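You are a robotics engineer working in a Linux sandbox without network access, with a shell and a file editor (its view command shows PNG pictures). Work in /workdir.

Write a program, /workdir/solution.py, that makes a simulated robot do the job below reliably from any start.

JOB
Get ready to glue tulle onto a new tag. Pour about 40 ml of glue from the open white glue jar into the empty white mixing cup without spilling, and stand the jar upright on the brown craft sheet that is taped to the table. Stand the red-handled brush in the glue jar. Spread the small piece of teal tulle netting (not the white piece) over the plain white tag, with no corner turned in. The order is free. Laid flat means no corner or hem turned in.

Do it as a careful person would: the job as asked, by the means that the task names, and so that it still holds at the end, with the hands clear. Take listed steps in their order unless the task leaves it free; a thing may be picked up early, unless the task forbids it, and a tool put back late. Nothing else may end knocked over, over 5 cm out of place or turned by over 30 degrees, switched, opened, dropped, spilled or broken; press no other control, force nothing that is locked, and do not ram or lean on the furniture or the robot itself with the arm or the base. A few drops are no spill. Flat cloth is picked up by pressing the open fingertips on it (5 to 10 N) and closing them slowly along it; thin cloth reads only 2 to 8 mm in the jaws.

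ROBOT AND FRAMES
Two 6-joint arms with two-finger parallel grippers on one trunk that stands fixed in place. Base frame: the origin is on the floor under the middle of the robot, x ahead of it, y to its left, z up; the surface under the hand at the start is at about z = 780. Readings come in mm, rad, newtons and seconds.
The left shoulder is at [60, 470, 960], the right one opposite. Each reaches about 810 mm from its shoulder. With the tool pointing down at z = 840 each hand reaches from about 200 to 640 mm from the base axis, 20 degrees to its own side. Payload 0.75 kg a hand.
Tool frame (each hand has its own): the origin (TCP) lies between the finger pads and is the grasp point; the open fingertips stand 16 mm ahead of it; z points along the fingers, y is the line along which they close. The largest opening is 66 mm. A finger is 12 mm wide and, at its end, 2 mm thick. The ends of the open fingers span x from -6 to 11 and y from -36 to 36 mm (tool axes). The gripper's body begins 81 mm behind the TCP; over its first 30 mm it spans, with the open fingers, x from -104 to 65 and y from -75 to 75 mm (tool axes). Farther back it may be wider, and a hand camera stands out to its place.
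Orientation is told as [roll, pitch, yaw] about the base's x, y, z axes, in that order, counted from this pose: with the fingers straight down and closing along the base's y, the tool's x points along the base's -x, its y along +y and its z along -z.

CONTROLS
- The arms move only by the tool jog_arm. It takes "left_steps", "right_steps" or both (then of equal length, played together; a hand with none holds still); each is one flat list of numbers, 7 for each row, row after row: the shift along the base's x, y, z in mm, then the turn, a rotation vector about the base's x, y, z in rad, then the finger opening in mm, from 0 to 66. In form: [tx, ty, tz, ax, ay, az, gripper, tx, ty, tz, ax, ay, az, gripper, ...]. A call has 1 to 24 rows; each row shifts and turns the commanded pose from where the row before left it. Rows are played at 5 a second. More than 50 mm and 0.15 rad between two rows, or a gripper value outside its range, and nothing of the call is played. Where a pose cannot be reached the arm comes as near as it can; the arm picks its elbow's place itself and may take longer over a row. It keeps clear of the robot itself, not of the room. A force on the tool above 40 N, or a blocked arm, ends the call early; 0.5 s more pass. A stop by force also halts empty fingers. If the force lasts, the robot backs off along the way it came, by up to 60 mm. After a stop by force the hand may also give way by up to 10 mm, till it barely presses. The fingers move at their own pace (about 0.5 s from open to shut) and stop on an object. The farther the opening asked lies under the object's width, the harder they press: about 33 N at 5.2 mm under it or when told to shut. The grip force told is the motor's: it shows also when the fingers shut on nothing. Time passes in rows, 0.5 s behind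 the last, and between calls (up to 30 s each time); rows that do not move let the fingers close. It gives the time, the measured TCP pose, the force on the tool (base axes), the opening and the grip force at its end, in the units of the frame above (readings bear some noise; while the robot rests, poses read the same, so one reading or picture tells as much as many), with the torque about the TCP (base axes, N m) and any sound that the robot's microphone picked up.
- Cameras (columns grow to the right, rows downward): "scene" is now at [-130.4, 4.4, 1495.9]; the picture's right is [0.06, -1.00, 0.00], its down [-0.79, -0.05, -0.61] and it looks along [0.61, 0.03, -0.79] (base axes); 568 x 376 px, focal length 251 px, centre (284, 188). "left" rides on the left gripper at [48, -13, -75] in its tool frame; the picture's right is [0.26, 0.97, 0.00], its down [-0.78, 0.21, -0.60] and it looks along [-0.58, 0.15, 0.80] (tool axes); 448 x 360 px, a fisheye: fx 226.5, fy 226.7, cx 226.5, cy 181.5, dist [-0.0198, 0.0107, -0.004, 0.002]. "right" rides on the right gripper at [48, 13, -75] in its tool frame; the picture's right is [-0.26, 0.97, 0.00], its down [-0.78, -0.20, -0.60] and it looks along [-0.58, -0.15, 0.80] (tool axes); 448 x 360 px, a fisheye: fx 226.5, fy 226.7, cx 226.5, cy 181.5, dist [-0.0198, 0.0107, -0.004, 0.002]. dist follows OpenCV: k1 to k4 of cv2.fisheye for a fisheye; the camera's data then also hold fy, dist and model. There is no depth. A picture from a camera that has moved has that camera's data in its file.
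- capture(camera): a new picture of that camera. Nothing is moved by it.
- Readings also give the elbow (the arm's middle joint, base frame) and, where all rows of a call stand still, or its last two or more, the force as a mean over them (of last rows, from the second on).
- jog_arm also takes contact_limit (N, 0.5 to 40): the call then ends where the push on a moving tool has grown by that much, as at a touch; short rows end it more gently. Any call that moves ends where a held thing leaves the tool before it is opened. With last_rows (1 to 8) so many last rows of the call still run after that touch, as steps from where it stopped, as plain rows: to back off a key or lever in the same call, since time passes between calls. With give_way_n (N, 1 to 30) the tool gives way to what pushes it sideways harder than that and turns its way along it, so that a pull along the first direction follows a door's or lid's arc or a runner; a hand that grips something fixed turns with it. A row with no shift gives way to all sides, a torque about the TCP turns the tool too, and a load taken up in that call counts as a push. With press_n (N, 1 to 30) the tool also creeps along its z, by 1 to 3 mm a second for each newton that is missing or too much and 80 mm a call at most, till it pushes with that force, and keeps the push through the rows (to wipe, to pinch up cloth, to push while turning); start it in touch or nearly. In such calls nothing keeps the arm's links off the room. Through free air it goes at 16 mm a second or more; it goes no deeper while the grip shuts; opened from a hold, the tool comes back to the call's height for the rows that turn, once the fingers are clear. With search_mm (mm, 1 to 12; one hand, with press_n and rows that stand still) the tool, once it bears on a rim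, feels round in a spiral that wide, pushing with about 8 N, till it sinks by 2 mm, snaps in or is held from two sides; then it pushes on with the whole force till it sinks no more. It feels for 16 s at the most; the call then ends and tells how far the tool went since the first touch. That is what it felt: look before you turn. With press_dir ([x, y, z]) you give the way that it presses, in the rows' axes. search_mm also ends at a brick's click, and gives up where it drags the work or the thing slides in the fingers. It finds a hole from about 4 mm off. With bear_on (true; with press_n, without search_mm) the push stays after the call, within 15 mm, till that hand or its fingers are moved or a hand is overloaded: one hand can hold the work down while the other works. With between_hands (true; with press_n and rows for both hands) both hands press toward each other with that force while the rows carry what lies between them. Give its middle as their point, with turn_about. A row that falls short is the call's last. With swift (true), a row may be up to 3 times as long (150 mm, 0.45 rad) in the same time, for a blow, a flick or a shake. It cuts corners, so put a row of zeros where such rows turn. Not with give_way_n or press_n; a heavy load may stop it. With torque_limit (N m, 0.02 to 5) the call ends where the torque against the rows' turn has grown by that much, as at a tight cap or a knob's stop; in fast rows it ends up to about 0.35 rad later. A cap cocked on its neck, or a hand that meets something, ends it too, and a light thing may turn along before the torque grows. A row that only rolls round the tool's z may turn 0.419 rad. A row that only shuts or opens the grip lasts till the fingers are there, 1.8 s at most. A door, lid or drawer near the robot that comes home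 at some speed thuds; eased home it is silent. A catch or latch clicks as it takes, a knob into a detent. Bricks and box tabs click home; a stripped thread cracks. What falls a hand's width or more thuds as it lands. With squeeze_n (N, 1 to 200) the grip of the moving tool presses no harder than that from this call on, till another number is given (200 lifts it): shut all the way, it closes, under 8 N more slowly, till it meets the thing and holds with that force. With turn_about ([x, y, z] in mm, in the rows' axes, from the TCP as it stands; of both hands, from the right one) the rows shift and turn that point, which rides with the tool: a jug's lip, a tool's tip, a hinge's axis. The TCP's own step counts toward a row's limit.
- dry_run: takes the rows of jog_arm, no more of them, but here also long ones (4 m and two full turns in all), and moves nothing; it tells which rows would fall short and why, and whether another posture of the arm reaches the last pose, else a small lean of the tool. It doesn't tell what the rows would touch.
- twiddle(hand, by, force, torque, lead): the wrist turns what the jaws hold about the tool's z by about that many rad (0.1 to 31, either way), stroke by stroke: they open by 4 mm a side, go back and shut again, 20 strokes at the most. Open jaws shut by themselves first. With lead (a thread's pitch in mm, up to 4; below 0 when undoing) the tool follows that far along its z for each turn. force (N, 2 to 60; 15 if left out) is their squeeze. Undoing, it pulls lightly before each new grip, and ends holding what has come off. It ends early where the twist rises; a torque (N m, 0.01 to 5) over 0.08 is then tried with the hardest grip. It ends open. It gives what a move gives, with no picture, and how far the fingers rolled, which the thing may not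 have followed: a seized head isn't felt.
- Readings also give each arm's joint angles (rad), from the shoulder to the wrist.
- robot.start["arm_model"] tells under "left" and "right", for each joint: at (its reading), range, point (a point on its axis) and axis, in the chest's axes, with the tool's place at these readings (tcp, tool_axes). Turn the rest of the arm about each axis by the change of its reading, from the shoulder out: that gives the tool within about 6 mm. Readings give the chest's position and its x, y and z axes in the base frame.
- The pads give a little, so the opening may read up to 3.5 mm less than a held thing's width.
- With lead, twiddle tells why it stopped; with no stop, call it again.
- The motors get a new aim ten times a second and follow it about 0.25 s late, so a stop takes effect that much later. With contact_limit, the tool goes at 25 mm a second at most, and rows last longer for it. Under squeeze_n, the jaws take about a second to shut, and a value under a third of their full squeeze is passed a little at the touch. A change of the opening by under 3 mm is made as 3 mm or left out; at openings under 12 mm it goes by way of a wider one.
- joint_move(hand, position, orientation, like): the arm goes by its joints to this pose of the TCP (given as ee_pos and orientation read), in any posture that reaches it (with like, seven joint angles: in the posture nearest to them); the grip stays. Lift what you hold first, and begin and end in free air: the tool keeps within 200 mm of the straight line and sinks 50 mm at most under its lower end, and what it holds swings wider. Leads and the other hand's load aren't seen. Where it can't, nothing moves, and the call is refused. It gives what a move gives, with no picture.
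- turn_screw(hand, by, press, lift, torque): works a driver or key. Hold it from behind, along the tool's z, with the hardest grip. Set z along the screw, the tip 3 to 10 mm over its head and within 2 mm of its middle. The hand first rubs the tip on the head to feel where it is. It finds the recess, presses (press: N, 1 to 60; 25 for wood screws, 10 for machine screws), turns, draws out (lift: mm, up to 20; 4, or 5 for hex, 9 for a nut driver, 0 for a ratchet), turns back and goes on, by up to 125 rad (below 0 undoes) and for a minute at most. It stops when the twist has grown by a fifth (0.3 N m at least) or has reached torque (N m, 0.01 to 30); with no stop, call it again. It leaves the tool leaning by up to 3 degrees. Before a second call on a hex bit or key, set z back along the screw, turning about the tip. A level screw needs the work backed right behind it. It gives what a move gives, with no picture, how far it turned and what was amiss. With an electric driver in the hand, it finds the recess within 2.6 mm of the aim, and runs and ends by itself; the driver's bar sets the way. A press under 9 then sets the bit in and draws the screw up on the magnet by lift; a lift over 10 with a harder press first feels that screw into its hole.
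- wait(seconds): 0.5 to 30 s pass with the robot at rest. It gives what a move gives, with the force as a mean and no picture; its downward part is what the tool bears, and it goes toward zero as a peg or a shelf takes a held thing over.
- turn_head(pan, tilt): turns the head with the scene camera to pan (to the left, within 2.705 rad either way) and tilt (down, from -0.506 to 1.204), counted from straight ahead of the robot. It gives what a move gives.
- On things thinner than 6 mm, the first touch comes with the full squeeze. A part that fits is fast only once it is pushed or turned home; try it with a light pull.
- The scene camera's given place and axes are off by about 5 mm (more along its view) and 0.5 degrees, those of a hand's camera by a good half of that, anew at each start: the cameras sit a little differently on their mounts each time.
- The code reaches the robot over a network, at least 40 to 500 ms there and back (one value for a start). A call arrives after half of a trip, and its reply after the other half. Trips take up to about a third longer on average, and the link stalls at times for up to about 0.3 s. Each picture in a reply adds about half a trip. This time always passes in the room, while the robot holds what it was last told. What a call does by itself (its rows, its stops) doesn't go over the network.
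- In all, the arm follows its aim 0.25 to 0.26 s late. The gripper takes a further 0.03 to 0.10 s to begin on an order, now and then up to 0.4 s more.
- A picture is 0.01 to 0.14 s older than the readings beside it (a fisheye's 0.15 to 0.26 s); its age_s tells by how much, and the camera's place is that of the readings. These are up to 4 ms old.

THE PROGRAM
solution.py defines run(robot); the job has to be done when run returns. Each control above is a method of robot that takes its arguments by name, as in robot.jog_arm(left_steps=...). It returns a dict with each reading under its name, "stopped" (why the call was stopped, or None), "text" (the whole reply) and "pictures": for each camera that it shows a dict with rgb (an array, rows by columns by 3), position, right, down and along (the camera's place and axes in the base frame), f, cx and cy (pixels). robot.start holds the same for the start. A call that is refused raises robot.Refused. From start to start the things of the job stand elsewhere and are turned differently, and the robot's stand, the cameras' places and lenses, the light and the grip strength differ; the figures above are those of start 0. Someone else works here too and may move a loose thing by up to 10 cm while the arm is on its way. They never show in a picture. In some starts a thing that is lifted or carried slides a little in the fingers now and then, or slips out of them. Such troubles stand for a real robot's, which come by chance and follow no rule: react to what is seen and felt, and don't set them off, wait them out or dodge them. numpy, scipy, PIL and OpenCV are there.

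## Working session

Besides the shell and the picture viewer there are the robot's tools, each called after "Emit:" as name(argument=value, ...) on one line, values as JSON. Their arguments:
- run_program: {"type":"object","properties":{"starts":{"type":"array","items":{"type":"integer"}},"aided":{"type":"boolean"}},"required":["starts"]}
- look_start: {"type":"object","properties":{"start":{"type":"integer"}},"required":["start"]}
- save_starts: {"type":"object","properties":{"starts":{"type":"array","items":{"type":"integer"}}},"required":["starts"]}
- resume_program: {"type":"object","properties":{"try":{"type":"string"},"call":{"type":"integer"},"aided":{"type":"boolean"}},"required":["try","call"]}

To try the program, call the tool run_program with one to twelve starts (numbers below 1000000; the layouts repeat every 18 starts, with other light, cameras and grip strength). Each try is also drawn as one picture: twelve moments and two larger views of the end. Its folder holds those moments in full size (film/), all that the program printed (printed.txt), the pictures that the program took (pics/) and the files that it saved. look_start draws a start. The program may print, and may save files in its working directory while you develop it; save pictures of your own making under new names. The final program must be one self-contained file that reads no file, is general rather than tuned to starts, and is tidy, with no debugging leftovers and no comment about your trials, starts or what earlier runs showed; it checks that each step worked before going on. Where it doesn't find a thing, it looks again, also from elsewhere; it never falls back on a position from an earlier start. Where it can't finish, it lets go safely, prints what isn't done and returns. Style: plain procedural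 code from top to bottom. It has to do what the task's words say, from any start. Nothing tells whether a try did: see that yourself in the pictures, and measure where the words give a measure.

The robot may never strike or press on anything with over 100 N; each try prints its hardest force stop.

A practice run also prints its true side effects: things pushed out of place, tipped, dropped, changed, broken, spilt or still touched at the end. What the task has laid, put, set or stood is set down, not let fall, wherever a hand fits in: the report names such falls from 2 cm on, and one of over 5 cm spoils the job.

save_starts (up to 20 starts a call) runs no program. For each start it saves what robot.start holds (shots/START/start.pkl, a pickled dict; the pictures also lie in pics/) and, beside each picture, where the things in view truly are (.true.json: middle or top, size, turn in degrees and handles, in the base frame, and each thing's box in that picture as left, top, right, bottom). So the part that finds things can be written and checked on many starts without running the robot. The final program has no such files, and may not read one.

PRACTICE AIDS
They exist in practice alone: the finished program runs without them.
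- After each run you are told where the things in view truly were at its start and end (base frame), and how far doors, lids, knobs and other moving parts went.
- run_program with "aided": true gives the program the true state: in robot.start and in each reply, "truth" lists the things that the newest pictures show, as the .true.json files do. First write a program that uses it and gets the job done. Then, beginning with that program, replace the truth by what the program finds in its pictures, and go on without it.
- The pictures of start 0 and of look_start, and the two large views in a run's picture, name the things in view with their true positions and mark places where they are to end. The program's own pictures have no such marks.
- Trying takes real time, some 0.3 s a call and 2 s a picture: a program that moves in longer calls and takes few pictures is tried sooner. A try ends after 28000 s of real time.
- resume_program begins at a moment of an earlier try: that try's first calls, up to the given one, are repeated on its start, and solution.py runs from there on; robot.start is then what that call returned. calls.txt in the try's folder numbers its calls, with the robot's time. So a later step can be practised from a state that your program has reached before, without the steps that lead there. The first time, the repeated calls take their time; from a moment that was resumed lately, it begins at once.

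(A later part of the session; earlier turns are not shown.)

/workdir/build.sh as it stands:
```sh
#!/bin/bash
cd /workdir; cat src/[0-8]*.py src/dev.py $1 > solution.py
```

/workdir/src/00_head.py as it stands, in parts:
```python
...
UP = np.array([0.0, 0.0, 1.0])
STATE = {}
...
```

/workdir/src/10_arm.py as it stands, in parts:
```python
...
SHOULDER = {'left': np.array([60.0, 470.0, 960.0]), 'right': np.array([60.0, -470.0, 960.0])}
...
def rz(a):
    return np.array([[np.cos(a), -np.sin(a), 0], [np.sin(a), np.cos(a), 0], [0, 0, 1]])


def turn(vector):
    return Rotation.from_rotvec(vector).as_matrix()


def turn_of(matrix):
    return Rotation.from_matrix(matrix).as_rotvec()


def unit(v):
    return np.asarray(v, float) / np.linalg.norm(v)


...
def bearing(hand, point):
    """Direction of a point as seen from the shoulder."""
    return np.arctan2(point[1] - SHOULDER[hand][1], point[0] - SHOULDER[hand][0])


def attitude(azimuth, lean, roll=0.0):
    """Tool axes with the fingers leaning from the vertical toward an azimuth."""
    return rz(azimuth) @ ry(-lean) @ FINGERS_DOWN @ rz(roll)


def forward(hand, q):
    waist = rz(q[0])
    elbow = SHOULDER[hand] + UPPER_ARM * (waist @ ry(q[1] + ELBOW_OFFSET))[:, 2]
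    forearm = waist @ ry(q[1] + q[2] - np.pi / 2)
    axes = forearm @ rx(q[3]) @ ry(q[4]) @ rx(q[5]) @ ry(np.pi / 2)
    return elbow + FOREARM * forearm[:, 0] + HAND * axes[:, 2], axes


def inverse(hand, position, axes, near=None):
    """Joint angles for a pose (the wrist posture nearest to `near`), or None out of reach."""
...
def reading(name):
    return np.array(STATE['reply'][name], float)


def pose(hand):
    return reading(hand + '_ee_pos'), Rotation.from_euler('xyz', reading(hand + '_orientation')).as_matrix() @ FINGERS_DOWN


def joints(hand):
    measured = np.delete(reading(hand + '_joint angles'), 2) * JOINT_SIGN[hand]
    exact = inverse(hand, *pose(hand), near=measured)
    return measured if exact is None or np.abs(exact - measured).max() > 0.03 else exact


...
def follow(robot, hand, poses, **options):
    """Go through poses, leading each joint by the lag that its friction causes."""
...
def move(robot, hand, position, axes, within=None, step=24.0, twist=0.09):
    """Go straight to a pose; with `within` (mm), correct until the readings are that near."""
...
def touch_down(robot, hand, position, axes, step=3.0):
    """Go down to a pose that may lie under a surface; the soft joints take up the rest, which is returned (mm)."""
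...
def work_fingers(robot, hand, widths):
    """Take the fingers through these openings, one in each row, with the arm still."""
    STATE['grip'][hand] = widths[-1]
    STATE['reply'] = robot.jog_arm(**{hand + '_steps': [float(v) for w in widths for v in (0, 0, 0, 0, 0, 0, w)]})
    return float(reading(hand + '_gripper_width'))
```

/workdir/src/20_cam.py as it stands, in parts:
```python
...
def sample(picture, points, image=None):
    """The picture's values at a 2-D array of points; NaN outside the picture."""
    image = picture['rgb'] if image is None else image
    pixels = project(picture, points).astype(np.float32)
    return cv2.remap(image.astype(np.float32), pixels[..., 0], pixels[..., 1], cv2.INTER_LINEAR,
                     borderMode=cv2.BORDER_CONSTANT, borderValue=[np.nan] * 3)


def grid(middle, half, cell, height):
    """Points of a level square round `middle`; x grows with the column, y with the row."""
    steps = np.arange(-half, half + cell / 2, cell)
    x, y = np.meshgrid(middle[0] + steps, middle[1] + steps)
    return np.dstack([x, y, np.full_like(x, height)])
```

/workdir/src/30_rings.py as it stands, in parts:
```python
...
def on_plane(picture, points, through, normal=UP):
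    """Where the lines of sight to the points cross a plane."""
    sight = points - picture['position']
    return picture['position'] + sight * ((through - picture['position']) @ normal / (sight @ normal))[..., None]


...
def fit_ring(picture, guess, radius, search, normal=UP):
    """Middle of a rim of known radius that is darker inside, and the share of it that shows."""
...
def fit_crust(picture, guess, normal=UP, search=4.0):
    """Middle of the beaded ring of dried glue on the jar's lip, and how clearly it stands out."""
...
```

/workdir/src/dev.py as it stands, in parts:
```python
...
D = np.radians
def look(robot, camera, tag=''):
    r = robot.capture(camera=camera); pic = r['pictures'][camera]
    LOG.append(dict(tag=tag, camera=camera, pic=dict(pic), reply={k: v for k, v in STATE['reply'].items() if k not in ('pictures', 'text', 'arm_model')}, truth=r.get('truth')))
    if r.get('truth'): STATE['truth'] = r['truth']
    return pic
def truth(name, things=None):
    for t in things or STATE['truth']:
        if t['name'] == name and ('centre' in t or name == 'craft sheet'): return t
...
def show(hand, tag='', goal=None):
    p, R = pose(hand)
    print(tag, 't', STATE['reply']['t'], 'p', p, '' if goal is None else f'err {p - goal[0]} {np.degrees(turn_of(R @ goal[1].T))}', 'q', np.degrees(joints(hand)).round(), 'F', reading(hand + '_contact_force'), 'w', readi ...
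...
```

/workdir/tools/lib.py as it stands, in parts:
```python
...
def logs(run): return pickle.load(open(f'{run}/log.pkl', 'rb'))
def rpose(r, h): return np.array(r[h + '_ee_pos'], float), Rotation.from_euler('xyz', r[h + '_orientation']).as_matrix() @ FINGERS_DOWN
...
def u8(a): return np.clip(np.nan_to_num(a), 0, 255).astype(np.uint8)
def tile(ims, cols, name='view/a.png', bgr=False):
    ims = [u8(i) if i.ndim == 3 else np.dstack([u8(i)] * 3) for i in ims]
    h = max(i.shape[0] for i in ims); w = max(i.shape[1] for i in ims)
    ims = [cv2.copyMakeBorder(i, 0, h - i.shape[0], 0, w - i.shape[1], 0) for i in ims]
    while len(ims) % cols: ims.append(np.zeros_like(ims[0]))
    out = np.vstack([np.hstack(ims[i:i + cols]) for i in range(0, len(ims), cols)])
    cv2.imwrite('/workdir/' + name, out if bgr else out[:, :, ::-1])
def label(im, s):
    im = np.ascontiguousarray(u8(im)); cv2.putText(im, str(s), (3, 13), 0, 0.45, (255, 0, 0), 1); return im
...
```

View /workdir/view/a.png

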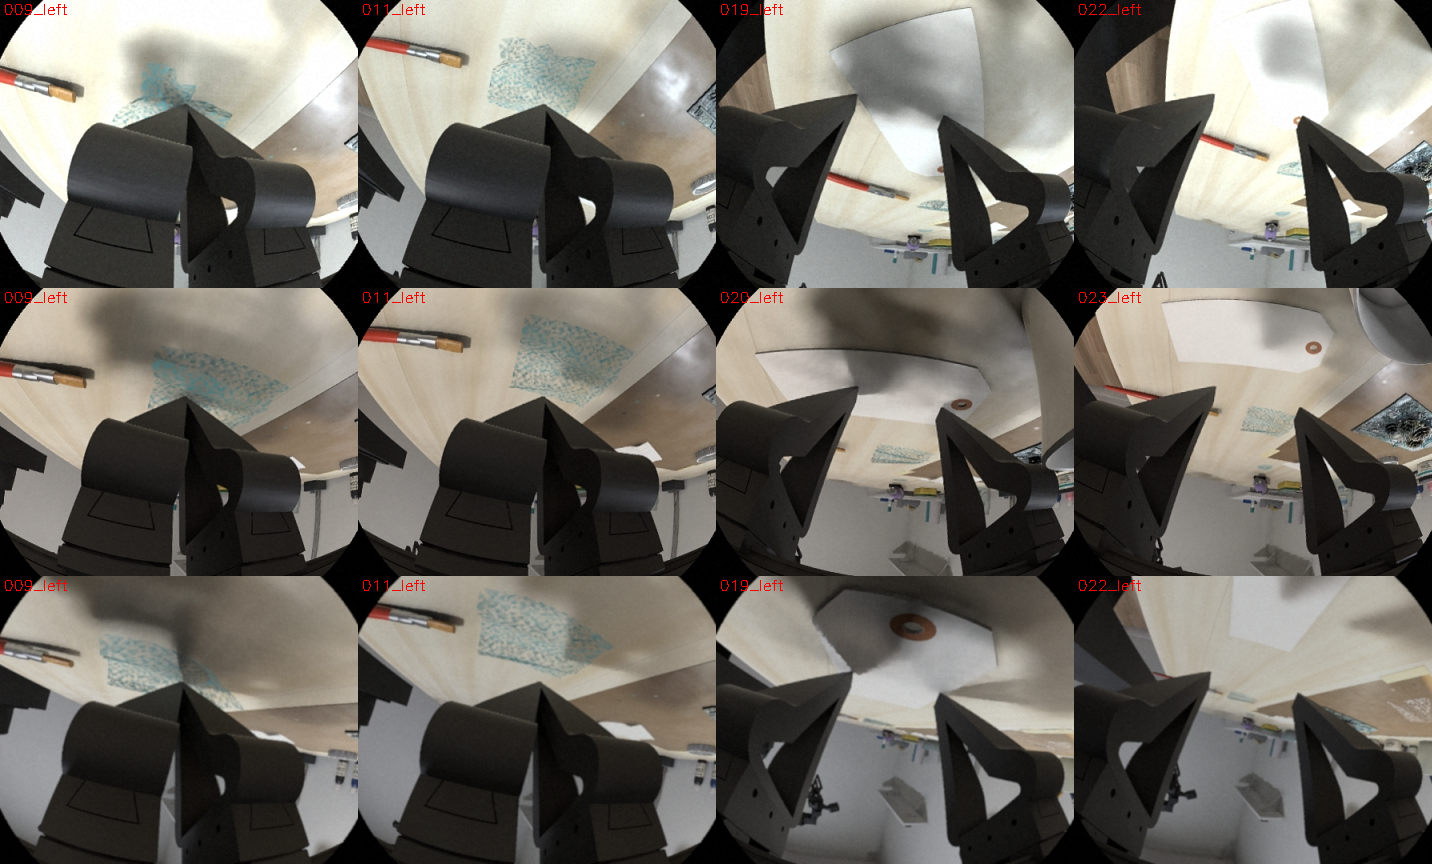

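```bash
cd /workdir
cat > tools/e7.py <<'E'
def trial(robot):
    rng = np.random.default_rng(1)
    move(robot, 'right', [300, -480, 1050], attitude(0, 0))
    move(robot, 'left', [300, 560, 1080], attitude(0.3, 0))
    STATE['reply'] = robot.turn_head(pan=0.2, tilt=0.8); look(robot, 'scene')
    n = 0
    while n < 30:
        p = np.array([rng.uniform(330, 600), rng.uniform(-30, 380), rng.uniform(930, 1010)])
        b = bearing('left', p)
        if n < 20: R = attitude(b + rng.uniform(-1.2, 1.2), rng.uniform(-0.35, 0.35), 0)
        else: R = attitude(b - rng.uniform(0.5, 1.4), rng.uniform(0.0, 0.8), np.pi)
        q = inverse('left', p, R)
        if q is None or np.linalg.norm(p - 200 * R[:, 2] - SHOULDER['left']) > 590 or q[4] < 0.4 or q[4] > 2.0 or abs(q[5]) > 2.6: continue
        q0 = joints('left'); k = int(np.abs(q - q0).max() / 0.07) + 2
        path = [forward('left', q0 + (q - q0) * f) for f in np.arange(1, k + 1) / k]
        if min(w[0][2] for w in path) < 920: continue
        follow(robot, 'left', path + [path[-1]]); show('left', str(n), (p, R)); look(robot, 'left', str(n)); n += 1
E
./build.sh tools/e7.py
```

```text
(no output)
```

Emit:
run_program(starts=[0,2,3,6])

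```text
start 0: the program ran to its end; ended at 141 s after 67 calls; force stops 0; side effects: none; picture: runs/008_start0/film.png
truly, at the start (base frame, mm): glue jar middle [492.0, 261.0, 822.0], turned 80.0 degrees; mixing cup middle [362.0, 340.0, 805.0], turned 40.0 degrees; craft sheet top [740.0, 120.0, 780.0], turned -90.0 degrees; glue brush middle [338.0, -5.0, 785.0], turned -90.0 degrees; tulle piece middle [490.0, -1.0, 783.0], its own corners [[450.0, 30.0, 780.0], [461.0, -42.0, 781.0], [530.0, -34.0, 781.0], [518.0, 41.0, 782.0]], 99% lying open; white chipboard tag top [370.0, 116.0, 781.0], turned -138.0 degrees; white chipboard tag middle [370.0, 116.0, 781.0], turned -138.0 degrees
truly, at the end (base frame, mm): glue jar middle [492.0, 261.0, 822.0], turned 80.0 degrees; mixing cup middle [362.0, 340.0, 805.0], turned 40.0 degrees; craft sheet top [740.0, 120.0, 780.0], turned -90.0 degrees; glue brush middle [338.0, -5.0, 785.0], turned -90.0 degrees; tulle piece middle [490.0, -1.0, 783.0], its own corners [[450.0, 30.0, 780.0], [461.0, -42.0, 781.0], [530.0, -34.0, 781.0], [518.0, 41.0, 782.0]], 99% lying open; white chipboard tag top [370.0, 116.0, 781.0], turned -138.0 degrees; white chipboard tag middle [370.0, 116.0, 781.0], turned -138.0 degrees; decorated tag middle [736.0, 99.0, 792.0], turned -87.0 degrees; heat tool middle [647.0, -429.0, 805.0], turned -65.0 degrees

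start 2: the program ran to its end; ended at 132 s after 67 calls; force stops 0; side effects: none; picture: runs/008_start2/film.png
truly, at the start (base frame, mm): glue jar middle [502.0, 291.0, 822.0], turned -167.0 degrees; mixing cup middle [491.0, 174.0, 805.0], turned 109.0 degrees; craft sheet top [740.0, 70.0, 780.0], turned -90.0 degrees; glue brush middle [338.0, -55.0, 785.0], turned -90.0 degrees; tulle piece middle [490.0, -51.0, 783.0], its own corners [[450.0, -20.0, 780.0], [461.0, -92.0, 781.0], [530.0, -84.0, 781.0], [518.0, -9.0, 782.0]], 99% lying open; white chipboard tag top [451.0, 74.0, 781.0], turned -76.0 degrees; white chipboard tag middle [451.0, 74.0, 781.0], turned -76.0 degrees; tulle piece middle [688.0, 291.0, 783.0], its own corners [[625.0, 336.0, 781.0], [628.0, 239.0, 781.0], [750.0, 238.0, 781.0], [747.0, 345.0, 782.0]], 92% lying open
truly, at the end (base frame, mm): glue jar middle [502.0, 291.0, 822.0], turned -167.0 degrees; mixing cup middle [491.0, 174.0, 805.0], turned 109.0 degrees; craft sheet top [740.0, 70.0, 780.0], turned -90.0 degrees; glue brush middle [338.0, -55.0, 785.0], turned -90.0 degrees; tulle piece middle [490.0, -51.0, 783.0], its own corners [[450.0, -20.0, 780.0], [461.0, -92.0, 781.0], [530.0, -84.0, 781.0], [518.0, -9.0, 782.0]], 99% lying open; white chipboard tag top [451.0, 74.0, 781.0], turned -76.0 degrees; white chipboard tag middle [451.0, 74.0, 781.0], turned -76.0 degrees; tulle piece middle [688.0, 291.0, 783.0], its own corners [[625.0, 336.0, 781.0], [628.0, 239.0, 781.0], [750.0, 238.0, 781.0], [747.0, 345.0, 782.0]], 92% lying open; decorated tag middle [735.0, 49.0, 792.0], turned -87.0 degrees; heat tool middle [647.0, -479.0, 805.0], turned -65.0 degrees

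start 3: the program ran to its end; ended at 127 s after 67 calls; force stops 0; side effects: none; picture: runs/008_start3/film.png
truly, at the start (base frame, mm): glue jar middle [483.0, 422.0, 822.0], turned -56.0 degrees; mixing cup middle [300.0, 343.0, 805.0], turned -153.0 degrees; craft sheet top [690.0, -30.0, 780.0], turned -90.0 degrees; glue brush middle [288.0, -155.0, 785.0], turned -90.0 degrees; tulle piece middle [440.0, -151.0, 783.0], its own corners [[400.0, -120.0, 780.0], [411.0, -192.0, 781.0], [480.0, -184.0, 781.0], [468.0, -109.0, 782.0]], 99% lying open; white chipboard tag top [353.0, 182.0, 781.0], turned 12.0 degrees; white chipboard tag middle [353.0, 182.0, 781.0], turned 12.0 degrees
truly, at the end (base frame, mm): glue jar middle [483.0, 422.0, 822.0], turned -56.0 degrees; mixing cup middle [300.0, 343.0, 805.0], turned -153.0 degrees; craft sheet top [690.0, -30.0, 780.0], turned -90.0 degrees; glue brush middle [288.0, -155.0, 785.0], turned -90.0 degrees; tulle piece middle [440.0, -151.0, 783.0], its own corners [[400.0, -120.0, 780.0], [411.0, -192.0, 781.0], [480.0, -184.0, 781.0], [468.0, -109.0, 782.0]], 99% lying open; white chipboard tag top [353.0, 182.0, 781.0], turned 12.0 degrees; white chipboard tag middle [353.0, 182.0, 781.0], turned 12.0 degrees; tulle piece middle [638.0, 191.0, 783.0], its own corners [[575.0, 236.0, 781.0], [578.0, 139.0, 781.0], [700.0, 138.0, 781.0], [697.0, 245.0, 782.0]], 92% lying open; brown chipboard tag middle [600.0, 330.0, 781.0], turned -87.0 degrees; decorated tag middle [685.0, -51.0, 792.0], turned -87.0 degrees; heat tool middle [597.0, -579.0, 805.0], turned -65.0 degrees
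truly, parts that move: embosser lever turns from -28 (shut) to 0 (open) degrees: -28 at the start, -28 to -28 on the way, -28 at the end

start 6: the program ran to its end; ended at 149 s after 67 calls; force stops 0; side effects: none; picture: runs/008_start6/film.png
truly, at the start (base frame, mm): glue jar middle [405.0, 181.0, 822.0], turned -79.0 degrees; mixing cup middle [359.0, 297.0, 805.0], turned 107.0 degrees; craft sheet top [690.0, 70.0, 780.0], turned -90.0 degrees; glue brush middle [288.0, -55.0, 785.0], turned -90.0 degrees; tulle piece middle [440.0, -51.0, 783.0], its own corners [[400.0, -20.0, 780.0], [411.0, -92.0, 781.0], [480.0, -84.0, 781.0], [468.0, -9.0, 782.0]], 99% lying open; white chipboard tag top [377.0, 74.0, 781.0], turned -86.0 degrees; white chipboard tag middle [377.0, 74.0, 781.0], turned -86.0 degrees
truly, at the end (base frame, mm): glue jar middle [405.0, 181.0, 822.0], turned -79.0 degrees; mixing cup middle [359.0, 297.0, 805.0], turned 107.0 degrees; craft sheet top [690.0, 70.0, 780.0], turned -90.0 degrees; glue brush middle [288.0, -55.0, 785.0], turned -90.0 degrees; tulle piece middle [440.0, -51.0, 783.0], its own corners [[400.0, -20.0, 780.0], [411.0, -92.0, 781.0], [480.0, -84.0, 781.0], [468.0, -9.0, 782.0]], 99% lying open; white chipboard tag top [377.0, 74.0, 781.0], turned -86.0 degrees; white chipboard tag middle [377.0, 74.0, 781.0], turned -86.0 degrees; decorated tag middle [685.0, 49.0, 792.0], turned -87.0 degrees; tulle piece middle [638.0, 291.0, 783.0], its own corners [[575.0, 336.0, 781.0], [578.0, 239.0, 781.0], [700.0, 238.0, 781.0], [697.0, 345.0, 782.0]], 92% lying open; heat tool middle [597.0, -479.0, 805.0], turned -65.0 degrees; brown chipboard tag middle [600.0, 430.0, 781.0],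 turned -87.0 degrees; paper towel middle [639.0, -199.0, 782.0], its own corners [[611.0, -116.0, 782.0], [561.0, -238.0, 781.0], [668.0, -282.0, 780.0], [718.0, -160.0, 781.0]], 100% lying open
```

```bash
cd /workdir; python3 - <<'E'
exec(open('tools/lib.py').read())
L=logs('runs/008_start0')
tile([label(sample(e['pic'],grid([580,150],380,3.0,780)),e['tag']) for e in L[:31:2]],8)
E
```

```text
(no output)
```

View /workdir/view/a.png

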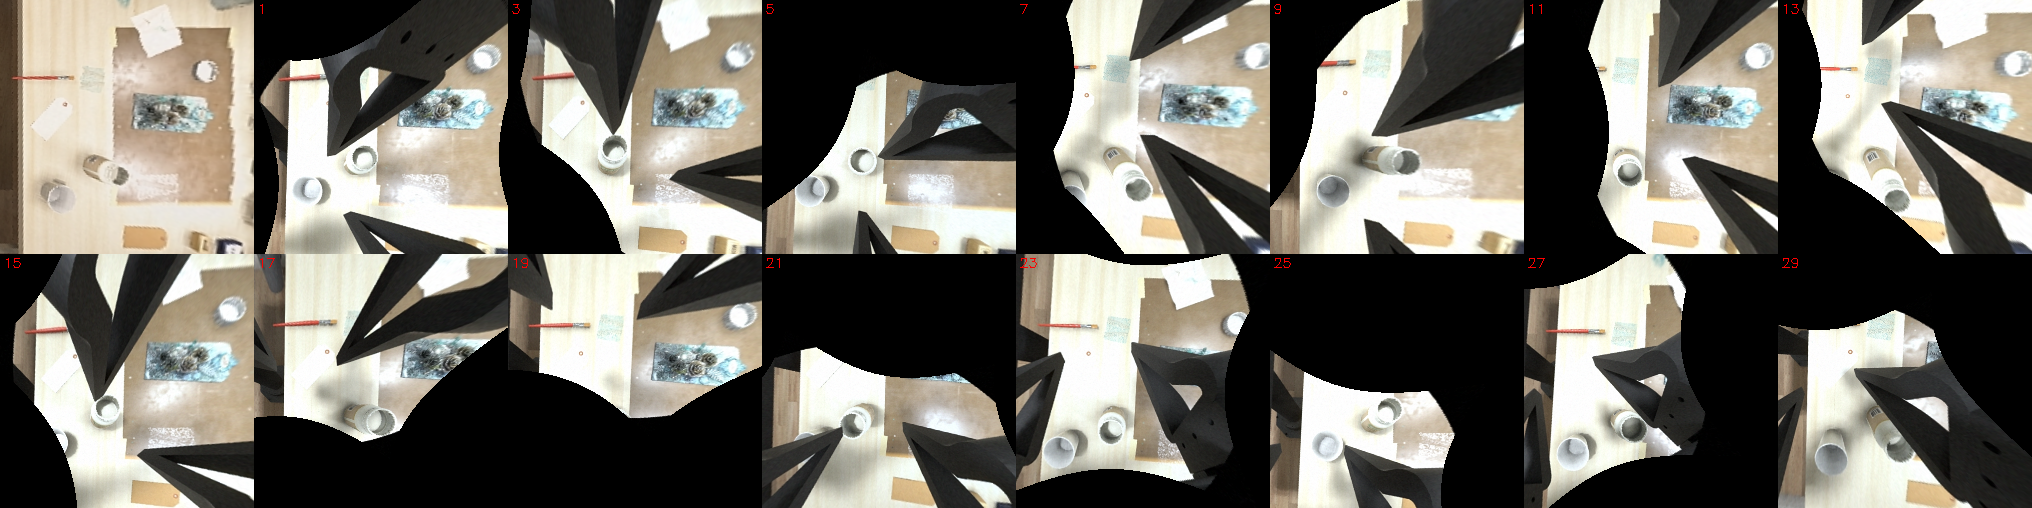

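```bash
cd /workdir; cat > tools/ba.py <<'E'
exec(open('/workdir/tools/lib.py').read())
from scipy.sparse import lil_matrix
def feats(pic):
    mid=[600,150]; half=480; cell=1.25
    G=grid(mid,half,cell,780); im=sample(pic,G).mean(2)
    dark=cv2.dilate((~(cv2.blur(np.nan_to_num(im),(9,9))>62)).astype(np.uint8),np.ones((9,9),np.uint8))
    far=np.linalg.norm(G-pic['position'],axis=2)>(600 if 'dist' in pic else 1500)
    g=np.log(np.nan_to_num(im,nan=100)+30); g=u8((g-cv2.GaussianBlur(g,(0,0),20))*200+128)
    k,d=cv2.SIFT_create(contrastThreshold=0.02).detectAndCompute(g,u8((dark==0)&~far))
    P=np.array([[mid[0]-half+a.pt[0]*cell,mid[1]-half+a.pt[1]*cell,780] for a in k]).reshape(-1,3)
    return P,d,np.array([a.angle for a in k])
def matches(L):
    F=[feats(e['pic']) for e in L]; M=[]
    for i in range(len(L)):
        for j in range(i):
            if len(F[i][0])<2 or len(F[j][0])<2: continue
            for a,b in cv2.BFMatcher().knnMatch(F[i][1],F[j][1],k=2):
                p,q=F[i][0][a.queryIdx],F[j][0][a.trainIdx]
                if a.distance<0.72*b.distance and np.linalg.norm(p-q)<70 and abs((F[i][2][a.queryIdx]-F[j][2][a.trainIdx]+180)%360-180)<25:
                    M.append((i,j,*unit(p-L[i]['pic']['position']),*unit(q-L[j]['pic']['position'])))
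    return np.array(M)
if __name__=='__main__':
  for run in sys.argv[1:]:
    L=logs(run); M=matches(L); n=len(L); print(run,len(M))
    T=json.load(open(f"shots/{int(run.split('start')[1])%18}/pics/000_scene.true.json"))['things']
    jar=np.r_[T[0]['centre'][:2],865.]; sheet=np.array(T[2]['top'])
    C=np.array([e['pic']['position'] for e in L]); I,J=M[:,0].astype(int),M[:,1].astype(int)
    hit=C[I]+M[:,2:5]*((780-C[I,2])/M[:,4])[:,None]
    rel=hit-sheet
    flat=(np.hypot(*(hit-jar)[:,:2].T)>110)&(rel[:,0]<150)&(np.abs(rel[:,1])<400)&~((np.abs(rel[:,1]+21)<60)&(np.abs(rel[:,0])<130))&(hit[:,0]>sheet[0]-460)&~((rel[:,0]>30)&((rel[:,1]>260)|(rel[:,1]<-100)))
    CR=[]
    for i,e in enumerate(L[1:],1):
        d=jar-C[i]
        if unit(d)[2]<-0.85 and np.linalg.norm(d)<260:
            c,s=fit_ring(e['pic'],jar,23,30); c,s2=fit_crust(e['pic'],on_plane(e['pic'],c,jar))
            if s>0.45 and s2>0.15: CR.append((i,*unit(c-C[i])))
    CR=np.array(CR); K=CR[:,0].astype(int); print('crust',len(CR),'flat',flat.sum())
    def res(x):
        x=x.reshape(n,6); R=Rotation.from_rotvec(x[:,3:]/100); P=C+x[:,:3]
        a=R[I].apply(M[:,2:5]); b=R[J].apply(M[:,5:8])
        nrm=np.cross(a,b); ep=np.sum((P[I]-P[J])*nrm,1)/(np.linalg.norm(nrm,axis=1)+0.02)
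        ha=P[I]+a*((781-P[I,2])/a[:,2])[:,None]; hb=P[J]+b*((781-P[J,2])/b[:,2])[:,None]
        cr=np.cross(R[K].apply(CR[:,1:]),jar-P[K])
        return np.r_[ep,((ha-hb)[flat,:2]).ravel()*0.7,cr.ravel()*3,(x/[20,20,20,20,20,20]).ravel()]
    S=lil_matrix((len(res(np.zeros(6*n))),6*n),dtype=int); r=0
    for pairs,rep in ((list(zip(I,J)),1),(list(zip(I[flat],J[flat])),2),([(k,k) for k in K],3),([(k,k) for k in range(n)],6)):
        for i,j in pairs:
            S[r:r+rep,6*i:6*i+6]=1; S[r:r+rep,6*j:6*j+6]=1; r+=rep
    x=np.zeros(6*n)
    for fs in (10,3,1):
        x=least_squares(res,x,jac_sparsity=S,loss='cauchy',f_scale=fs,max_nfev=60).x
    e=res(x); print('median',np.median(np.abs(e[:len(M)])),np.median(np.abs(e[len(M):len(M)+2*flat.sum()])))
    good=np.abs(e[:len(M)])<1.5; cnt=np.bincount(np.r_[I[good],J[good]],minlength=n)
    pickle.dump((x.reshape(n,6),cnt),open(run+'/ba.pkl','wb'))
E
time python3 tools/ba.py runs/008_start*; python3 - <<'E'
exec(open('tools/lib.py').read())
run='runs/008_start0'; L=logs(run); X,cnt=pickle.load(open(run+'/ba.pkl','rb'))
for e,x,c in zip(L,X,cnt):
    p,R=rpose(e['reply'],'left'); dR=turn(x[3:]/100); cam=e['pic']['position']
    tcp=cam+x[:3]+dR@(p-cam); q=inverse('left',p,R)
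    print(c,np.degrees(q).round(),'dp',rz(-q[0])@(tcp-p),'dR arm',np.degrees(rz(-q[0])@x[3:]/100),'tool',np.degrees(R.T@x[3:]/100))
E
```

```text
runs/008_start0 2484
crust 9 flat 1322
median 0.5240223448587049 0.7374876898828461
runs/008_start2 3512
crust 7 flat 2193
median 0.5439154904593589 0.51138869470023
runs/008_start3 4392
crust 1 flat 3505
median 0.28518813585728237 0.2723859069180008
runs/008_start6 5804
crust 8 flat 4217
median 0.31895279600528903 0.26891289241025046
34 [ 21. -19. 106.   0.  94.   4.] dp [ 1.8 -7.1  0.9] dR arm [-1.4 -0.8  0.3] tool [ 1.3 -0.9 -0.3]
23 [-12.  18.  90.  -6.  77. -58.] dp [-2.5 -1.7 -1.9] dR arm [-1.1  1.   0.1] tool [-0.3  1.5 -0.1]
216 [-22.  27.  72.  -3. 100.  -6.] dp [-1.7 -1.8  1.6] dR arm [-1.5  1.2 -0. ] tool [1.3 1.3 0.5]
256 [-25.  31.  68. -17.  70.  57.] dp [ 0.3 -1.2  1.7] dR arm [-0.5  0.4 -0.7] tool [ 0.8 -0.2  0.5]
205 [-16.  15.  87.  -8.  67.  38.] dp [-1.6 -2.9 -1. ] dR arm [-0.8  1.  -0.2] tool [ 1.2  0.3 -0.1]
223 [-31.  23.  72. -11.  77.  54.] dp [-2.5 -1.3  0.5] dR arm [-0.5  0.7 -0.7] tool [1.  0.  0.5]
135 [-19.  36.  59.  -6.  96. -38.] dp [-1.5 -0.8  0.6] dR arm [-0.8  0.9 -0.6] tool [-0.   1.1  0.6]
36 [-27.  -4. 106.  -1.  79. -51.] dp [-3.2 -1.1 -1.7] dR arm [-1.   2.  -0.1] tool [-1.   2.   0.1]
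85 [-55.  28.  68.  14.  72. -49.] dp [-2.8  2.7 -1.4] dR arm [0.6 2.5 0.5] tool [-2.3  1.4  0.2]
110 [-43.  13.  84.  -2.  80.  11.] dp [-1.2 -0.4 -3. ] dR arm [-0.2  1.6 -0.5] tool [0.6 1.5 0.4]
50 [-47.  -6. 108.  14.  69. -56.] dp [-4.   1.3 -2.8] dR arm [-0.   2.9  0.8] tool [-2.4  1.8 -0.1]
56 [-30.   3. 109.   1.  75.  16.] dp [-2.  -1.4 -1.8] dR arm [-1.   1.8  0.1] tool [1.4 1.4 0. ]
232 [-38.  33.  55.   5.  81. -20.] dp [-1.9  1.8 -1.6] dR arm [ 0.3  1.6 -0.1] tool [-0.8  1.4  0.3]
116 [-34.  25.  78.  -8.  83. -63.] dp [-0.6  0.3 -1. ] dR arm [-0.7  1.5 -0.6] tool [-1.1  1.2  0.5]
60 [-55.  46.  39.   4.  88. -37.] dp [-2.2  2.7 -0.9] dR arm [ 0.4  2.1 -0.7] tool [-1.5  1.4  0.8]
100 [-48.  23.  77.  -1.  82. -23.] dp [ 0.2  0.8 -2.9] dR arm [ 0.1  1.9 -0.3] tool [-0.8  1.7  0.3]
217 [-20.  22.  74.  -0.  87.  19.] dp [-3.4 -1.4  0. ] dR arm [-1.1  1.2 -0.2] tool [1.4 0.8 0.2]
122 [-41.  11.  86.   9.  75. -43.] dp [-3.4  0.2 -2.7] dR arm [0.1 2.2 0.5] tool [-1.5  1.6 -0.1]
102 [-45.  14.  93.  -2.  74.  52.] dp [-0.3 -0.3 -3.2] dR arm [-0.5  1.6 -0. ] tool [ 1.5  0.6 -0. ]
60 [-16.   7.  97.   1.  76. -28.] dp [-3.3 -1.6 -2.6] dR arm [-1.4  1.4  0.4] tool [ 0.5  1.9 -0.4]
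236 [-37.  17.  80. -17.  71.  51.] dp [-1.  -1.5 -1.3] dR arm [-0.3  0.7 -1.1] tool [1.  0.3 0.8]
162 [ -1.   4. 111. -28.  68. -82.] dp [-2.2 -5.6 -1.2] dR arm [-2.5  0.5 -0.7] tool [-1.   2.4  0.4]
73 [ -26.   42.   47.   -1.   92. -111.] dp [-2.9  0.3  1.5] dR arm [-0.2  1.5 -0.1] tool [-1.5 -0.4  0. ]
102 [ -40.   29.   67.   -5.   77. -142.] dp [-3.2  1.  -0.1] dR arm [ 0.   1.7 -0.9] tool [-1.2 -1.4  0.7]
145 [-26.  29.  71. -41.  72. -98.] dp [-0.7  0.2  1.6] dR arm [-0.7 -0.5 -2.2] tool [-1.2  0.8  1.8]
225 [ -24.   34.   60.  -12.   83. -105.] dp [-2.1  0.4  0.5] dR arm [-0.4  1.1 -0.7] tool [-1.2  0.1  0.5]
103 [ -5. -10. 120. -26.  69. -87.] dp [-2.5 -4.9 -0.3] dR arm [-2.6  1.1 -0.9] tool [-1.6  2.5  0.3]
14 [ -16.   -3.  117.   -6.   62. -119.] dp [-2.5 -3.3  0.1] dR arm [-1.8  1.9 -0. ] tool [-2.6  0.6 -0.3]
72 [-22.  17.  96. -45.  78. -69.] dp [ 0.  -2.7  2.4] dR arm [-1.8 -0.9 -1.6] tool [-0.3  1.7  1.9]
139 [ -25.   40.   43.   -1.   98. -102.] dp [-4.  -0.8  1.8] dR arm [-0.2  1.9 -0.2] tool [-1.9 -0.2  0.2]
23 [ -45.   20.   87.  -11.   69. -113.] dp [-2.5  0.1 -0.6] dR arm [-0.5  1.6 -0.8] tool [-1.7 -0.3  0.5]
real	1m38.964s
user	2m21.337s
sys	0m1.843s
```

```bash
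cd /workdir; cat > tools/fitmodel.py <<'E'
exec(open('/workdir/tools/lib.py').read())
def jac(q):
    p,R=forward('left',q); J=np.zeros((6,6))
    for j in range(6):
        p2,R2=forward('left',q+1e-5*np.eye(6)[j]); J[:,j]=np.r_[p2-p,turn_of(R2@R.T)]/1e-5
    return J
def skew(v): return np.array([[0,-v[2],v[1]],[v[2],0,-v[0]],[-v[1],v[0],0]])
W=np.r_[1,1,1,250,250,250.]
DATA={}
for run in sorted(glob.glob('runs/008_start*')):
    L=logs(run); X,cnt=pickle.load(open(run+'/ba.pkl','rb')); rows=[]
    for e,x,c in list(zip(L,X,cnt))[1:]:
        if c<45: continue
        p,R=rpose(e['reply'],'left'); dR=turn(x[3:]/100); cam=e['pic']['position']
        tcp=cam+x[:3]+dR@(p-cam); q=inverse('left',p,R); J=jac(q)
        com=-110*R[:,2]; g=J.T@np.r_[0,0,-1,np.cross(com,[0,0,-1])]/1000
        rows.append(dict(q=q,p=p,R=R,J=J,y=np.r_[tcp-p,x[3:]/100],g=g,cam=cam))
    DATA[run]=rows
def cols(r,model):
    o=[]
    for m in model:
        if m=='off': o.append(r['J']*np.pi/180)
        if m=='mount': o.append(np.block([[r['R'],skew(r['cam']-r['p'])@r['R']*np.pi/180],[np.zeros((3,3)),r['R']*np.pi/180]]))
        if m=='gain': o.append(r['J']*(r['q']-[-.5,.3,1.5,0,1.3,0])*np.pi/180)
        if m=='grav': o.append((r['J']*r['g'])[:,1:5]*np.pi/180*10)
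        if m=='play': o.append((r['J']*np.tanh(r['g']/0.01))[:,3:5]*np.pi/180)
        if m=='gauge': o.append(np.r_[np.eye(3)[:,:2],np.zeros((3,2))]); o.append(np.r_[r['cam']-[500,200,780],0,0,0][:,None]/100)
    return np.hstack(o)
if __name__=='__main__':
  for model in ([ 'off'],['off','gauge'],['off','mount'],['off','gain'],['off','grav'],['off','play'],['off','gauge','mount','gain','grav','play']):
    print(model)
    for run,rows in DATA.items():
        A=np.vstack([cols(r,model)*W[:,None] for r in rows]); y=np.concatenate([r['y']*W for r in rows])
        k=np.linalg.solve(A.T@A+0.3*np.eye(A.shape[1]),A.T@y); e=((y-A@k).reshape(-1,6)/W); y0=y.reshape(-1,6)/W
        print('  ',len(rows),'raw',np.sqrt((y0[:,:3]**2).mean(0)),np.degrees(np.sqrt((y0[:,3:]**2).mean(0))),'res',e[:,:3].std(0),np.degrees(e[:,3:].std(0)).round(2),k if len(k)<13 else '')
E
python3 tools/fitmodel.py
```

```text
['off']
   26 raw [2.1 2.3 1.8] [1.3 1.3 0.8] res [1.3 1.4 1.9] [0.8 0.4 0.3] [ 0.3  0.6 -0.9 -0.7  1.8  0.8]
   29 raw [1.8 1.3 1.7] [0.7 1.2 0.7] res [1.4 1.2 1.1] [0.3 0.7 0.4] [-0.3 -0.1 -0.   1.1 -0.2 -0.1]
   27 raw [1.5 1.  0.8] [0.4 0.6 0.5] res [1.4 0.9 0.7] [0.3 0.5 0.2] [ 0.1  0.1 -0.1 -0.4  0.3 -0.4]
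   29 raw [1.3 1.5 1. ] [0.7 0.6 0.4] res [1.1 1.2 0.7] [0.4 0.4 0.2] [-0.2 -0.1  0.1  0.6 -0.2 -0.8]
['off', 'gauge']
   26 raw [2.1 2.3 1.8] [1.3 1.3 0.8] res [1.1 1.  1.5] [0.7 0.3 0.3] [ 0.9  0.  -0.4 -0.7  2.   1.3 -1.  -5.9 -0.9]
   29 raw [1.8 1.3 1.7] [0.7 1.2 0.7] res [0.9 0.8 1.1] [0.3 0.7 0.4] [ 0.1 -0.  -0.3  1.1  0.   0.3 -2.5 -2.9 -0.3]
   27 raw [1.5 1.  0.8] [0.4 0.6 0.5] res [1.1 0.7 0.6] [0.3 0.4 0.2] [-0.4  0.  -0.2 -0.4  0.4 -0.8  1.7  3.5 -0.4]
   29 raw [1.3 1.5 1. ] [0.7 0.6 0.4] res [0.9 1.1 0.6] [0.4 0.3 0.2] [-0.7  0.1 -0.1  0.6 -0.3 -1.3  1.6  4.3  0.3]
['off', 'mount']
   26 raw [2.1 2.3 1.8] [1.3 1.3 0.8] res [1.4 1.1 1.5] [0.7 0.4 0.2] [ 0.4  0.2 -1.1 -0.8  2.3 -0.2 -0.6 -0.1  5.4 -0.3  0.   1. ]
   29 raw [1.8 1.3 1.7] [0.7 1.2 0.7] res [1.4 1.1 1.1] [0.3 0.7 0.4] [-0.2 -0.1  0.1  1.  -0.4  0.   0.2 -0.5 -0.7 -0.2 -0.  -0. ]
   27 raw [1.5 1.  0.8] [0.4 0.6 0.5] res [0.9 0.6 0.7] [0.2 0.4 0.2] [ 0.1  0.2 -0.1 -0.6  0.1  0.4 -0.2  0.7 -0.5 -0.3 -0.1 -0.7]
   29 raw [1.3 1.5 1. ] [0.7 0.6 0.4] res [0.9 0.9 0.6] [0.4 0.3 0.2] [-0.3  0.   0.3  0.4 -0.5 -0.1 -1.   0.3 -2.1 -0.1 -0.2 -0.7]
['off', 'gain']
   26 raw [2.1 2.3 1.8] [1.3 1.3 0.8] res [1.1 1.  1.1] [0.7 0.4 0.4] [ 0.3  0.7 -0.9 -0.6  1.7  0.7 -0.4 -0.5  0.3  1.1  0.3 -0.1]
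   29 raw [1.8 1.3 1.7] [0.7 1.2 0.7] res [1.2 1.2 1.2] [0.3 0.6 0.4] [-0.3 -0.1 -0.   1.1 -0.3 -0.  -0.2  0.1  0.2  0.   1.2  0.1]
   27 raw [1.5 1.  0.8] [0.4 0.6 0.5] res [1.3 1.  0.8] [0.3 0.4 0.2] [ 0.1  0.  -0.1 -0.4  0.2 -0.4 -0.1 -0.3 -0.5 -0.1 -0.5 -0. ]
   29 raw [1.3 1.5 1. ] [0.7 0.6 0.4] res [1.  1.  0.5] [0.4 0.4 0.1] [-0.2 -0.1  0.1  0.6 -0.2 -0.7  0.4  0.4  0.2 -0.2  0.2  0.2]
['off', 'grav']
   26 raw [2.1 2.3 1.8] [1.3 1.3 0.8] res [1.4 1.1 1.1] [0.6 0.4 0.4] [ 0.3  1.9 -0.6 -0.5  1.7  0.8 -0.3 -0.1 -1.5  0.9]
   29 raw [1.8 1.3 1.7] [0.7 1.2 0.7] res [1.4 1.2 1.2] [0.3 0.6 0.4] [-0.3 -0.1 -0.6  1.1 -0.2 -0.1 -0.   0.2 -0.1 -1.9]
   27 raw [1.5 1.  0.8] [0.4 0.6 0.5] res [1.4 1.  0.7] [0.3 0.4 0.2] [ 0.1 -0.1 -0.5 -0.4  0.2 -0.4  0.   0.1  0.1  0.8]
   29 raw [1.3 1.5 1. ] [0.7 0.6 0.4] res [1.2 1.1 0.5] [0.4 0.4 0.2] [-0.2 -0.5  0.9  0.6 -0.2 -0.8  0.1 -0.3  0.4 -0.6]
['off', 'play']
   26 raw [2.1 2.3 1.8] [1.3 1.3 0.8] res [1.4 1.  1.9] [0.6 0.5 0.4] [ 0.3  0.6 -0.8 -0.6  1.7  0.8 -0.4  0.1]
   29 raw [1.8 1.3 1.7] [0.7 1.2 0.7] res [1.4 1.3 1.1] [0.3 0.6 0.4] [-0.3 -0.1 -0.   1.2 -0.2 -0.1 -0.1 -0.4]
   27 raw [1.5 1.  0.8] [0.4 0.6 0.5] res [1.4 1.  0.7] [0.3 0.4 0.2] [ 0.1  0.1 -0.1 -0.4  0.2 -0.4  0.   0.2]
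   29 raw [1.3 1.5 1. ] [0.7 0.6 0.4] res [1.1 1.1 0.7] [0.4 0.4 0.2] [-0.2 -0.1  0.1  0.6 -0.2 -0.8  0.1 -0.1]
['off', 'gauge', 'mount', 'gain', 'grav', 'play']
   26 raw [2.1 2.3 1.8] [1.3 1.3 0.8] res [0.9 1.  1. ] [0.6 0.3 0.2] 
   29 raw [1.8 1.3 1.7] [0.7 1.2 0.7] res [0.7 0.7 1.2] [0.3 0.6 0.4] 
   27 raw [1.5 1.  0.8] [0.4 0.6 0.5] res [0.3 0.4 0.6] [0.2 0.3 0.2] 
   29 raw [1.3 1.5 1. ] [0.7 0.6 0.4] res [0.3 0.7 0.5] [0.3 0.2 0.1] 
```

```bash
cd /workdir
python3 - <<'E'
import json
J=[json.load(open(f'/workdir/shots/{s}/pics/000_scene.true.json'))['things'][0]['centre'][:2] for s in range(18)]
s=open('/workdir/src/dev.py').read()
s+=f"JARS = {J}\n"+'''def layout(robot):
    j = np.array(truth('glue jar', robot.start['truth'])['centre'][:2]); return int(np.argmin(np.linalg.norm(np.array(JARS) - j, axis=1)))
def tul():
    t = min([t for t in STATE['reply'].get('truth') or STATE['truth'] if t['name'] == 'tulle piece'] or [t for t in STATE['truth'] if t['name'] == 'tulle piece'], key=lambda t: t['centre'][0]); return t
def tuls():
    t = tul(); return f"{np.array(t['centre'])} cz {[int(c[2]) - 780 for c in t['own_corners']]} top {t['top_z'] - 780} open {t['lies_open']}"
def tulle_az():
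    k = np.array(tul()['own_corners']); d = k[1] - k[0] + k[2] - k[3]; return np.arctan2(d[1], d[0])
'''
open('/workdir/src/dev.py','w').write(s)
E
cat > tools/e8.py <<'E'
def reach(h, c, az):
    return next(D(l) for l in range(0, 70, 2) if np.linalg.norm(c + UP * 30 - 216 * attitude(az, D(l))[:, 2] - SHOULDER[h]) < 590)
def trial(robot):
    h, opening, shut, mode = {1: ('left', 30, 0, 'r'), 6: ('left', 44, 0, 'r'), 7: ('left', 30, 5, 'r'), 10: ('left', 44, 6, 'r'), 13: ('left', 30, 0, 'w'), 14: ('left', 44, 0, 'w'),
        3: ('left', 36, 0, 'r'), 2: ('left', 36, 0, 'r'), 11: ('right', 24, 0, 'w'), 12: ('right', 36, 0, 'w')}[layout(robot)]
    o = 'right' if h == 'left' else 'left'
    move(robot, o, [300, SHOULDER[o][1], 1050], attitude(0, 0)); STATE['reply'] = robot.turn_head(pan=0, tilt=0.9); look(robot, 'scene')
    c = np.array(tul()['centre']); c[2] = 781; tag = np.array(truth('white chipboard tag')['centre']) if h == 'left' else c + [-30, -60, 0]
    az = bearing(h, c) if mode == 'r' else tulle_az() + (h == 'right') * np.pi
    lean = reach(h, c, az); R = attitude(az, lean); tip = 16 * R[:, 2] - UP * 6 * np.sin(lean); print('L', layout(robot), h, 'lean', round(np.degrees(lean)), 'opening', opening, shut, mode)
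    STATE['grip'][h] = opening
    move(robot, h, c - tip + UP * 120, R); move(robot, h, c - tip + UP * 20, R, within=3, step=15)
    s = touch_down(robot, h, c - tip - UP * 12, R); z = pose(h)[0][2]
    w = work_fingers(robot, h, [w for w in np.arange(opening - 4, shut + 3, -4) for _ in (0, 1)] + [shut] * 4); look(robot, h, 'shut'); print(f' shut {s:.0f} w {w}', tuls())
    p = pose(h)[0]
    move(robot, h, p + UP * 50, R, step=6, within=5); look(robot, h, 'lift'); print(' lift', reading(h + '_gripper_width'), tuls())
    if tul()['centre'][2] < 800: return
    g = tag - tip; g[2] = z + 4
    move(robot, h, g + UP * 45, R, step=15, within=3)
    move(robot, h, g, R, step=4, within=2)
    work_fingers(robot, h, list(np.arange(shut + 6, opening + 1, 5)) + [opening] * 2); print(' open', tuls())
    move(robot, h, g + UP * 50, R, step=6); look(robot, h, 'up'); print(' PLACED', tuls())
    c = np.array(tul()['centre']); c[2] = 781; STATE['grip'][h] = 14; g = c - tip; g[2] = z
    move(robot, h, g + UP * 18, R, within=2, step=8)
    touch_down(robot, h, g - UP * 5, R)
    work_fingers(robot, h, list(np.arange(18, 55, 4)) + [54] * 2)
    move(robot, h, g + UP * 50, R, step=6); look(robot, h, 'spread'); print(' SPREAD', tuls(), 'tag moved', np.array(truth('white chipboard tag')['centre']) - tag if h == 'left' else '')
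E
./build.sh tools/e8.py
```

```text
(no output)
```

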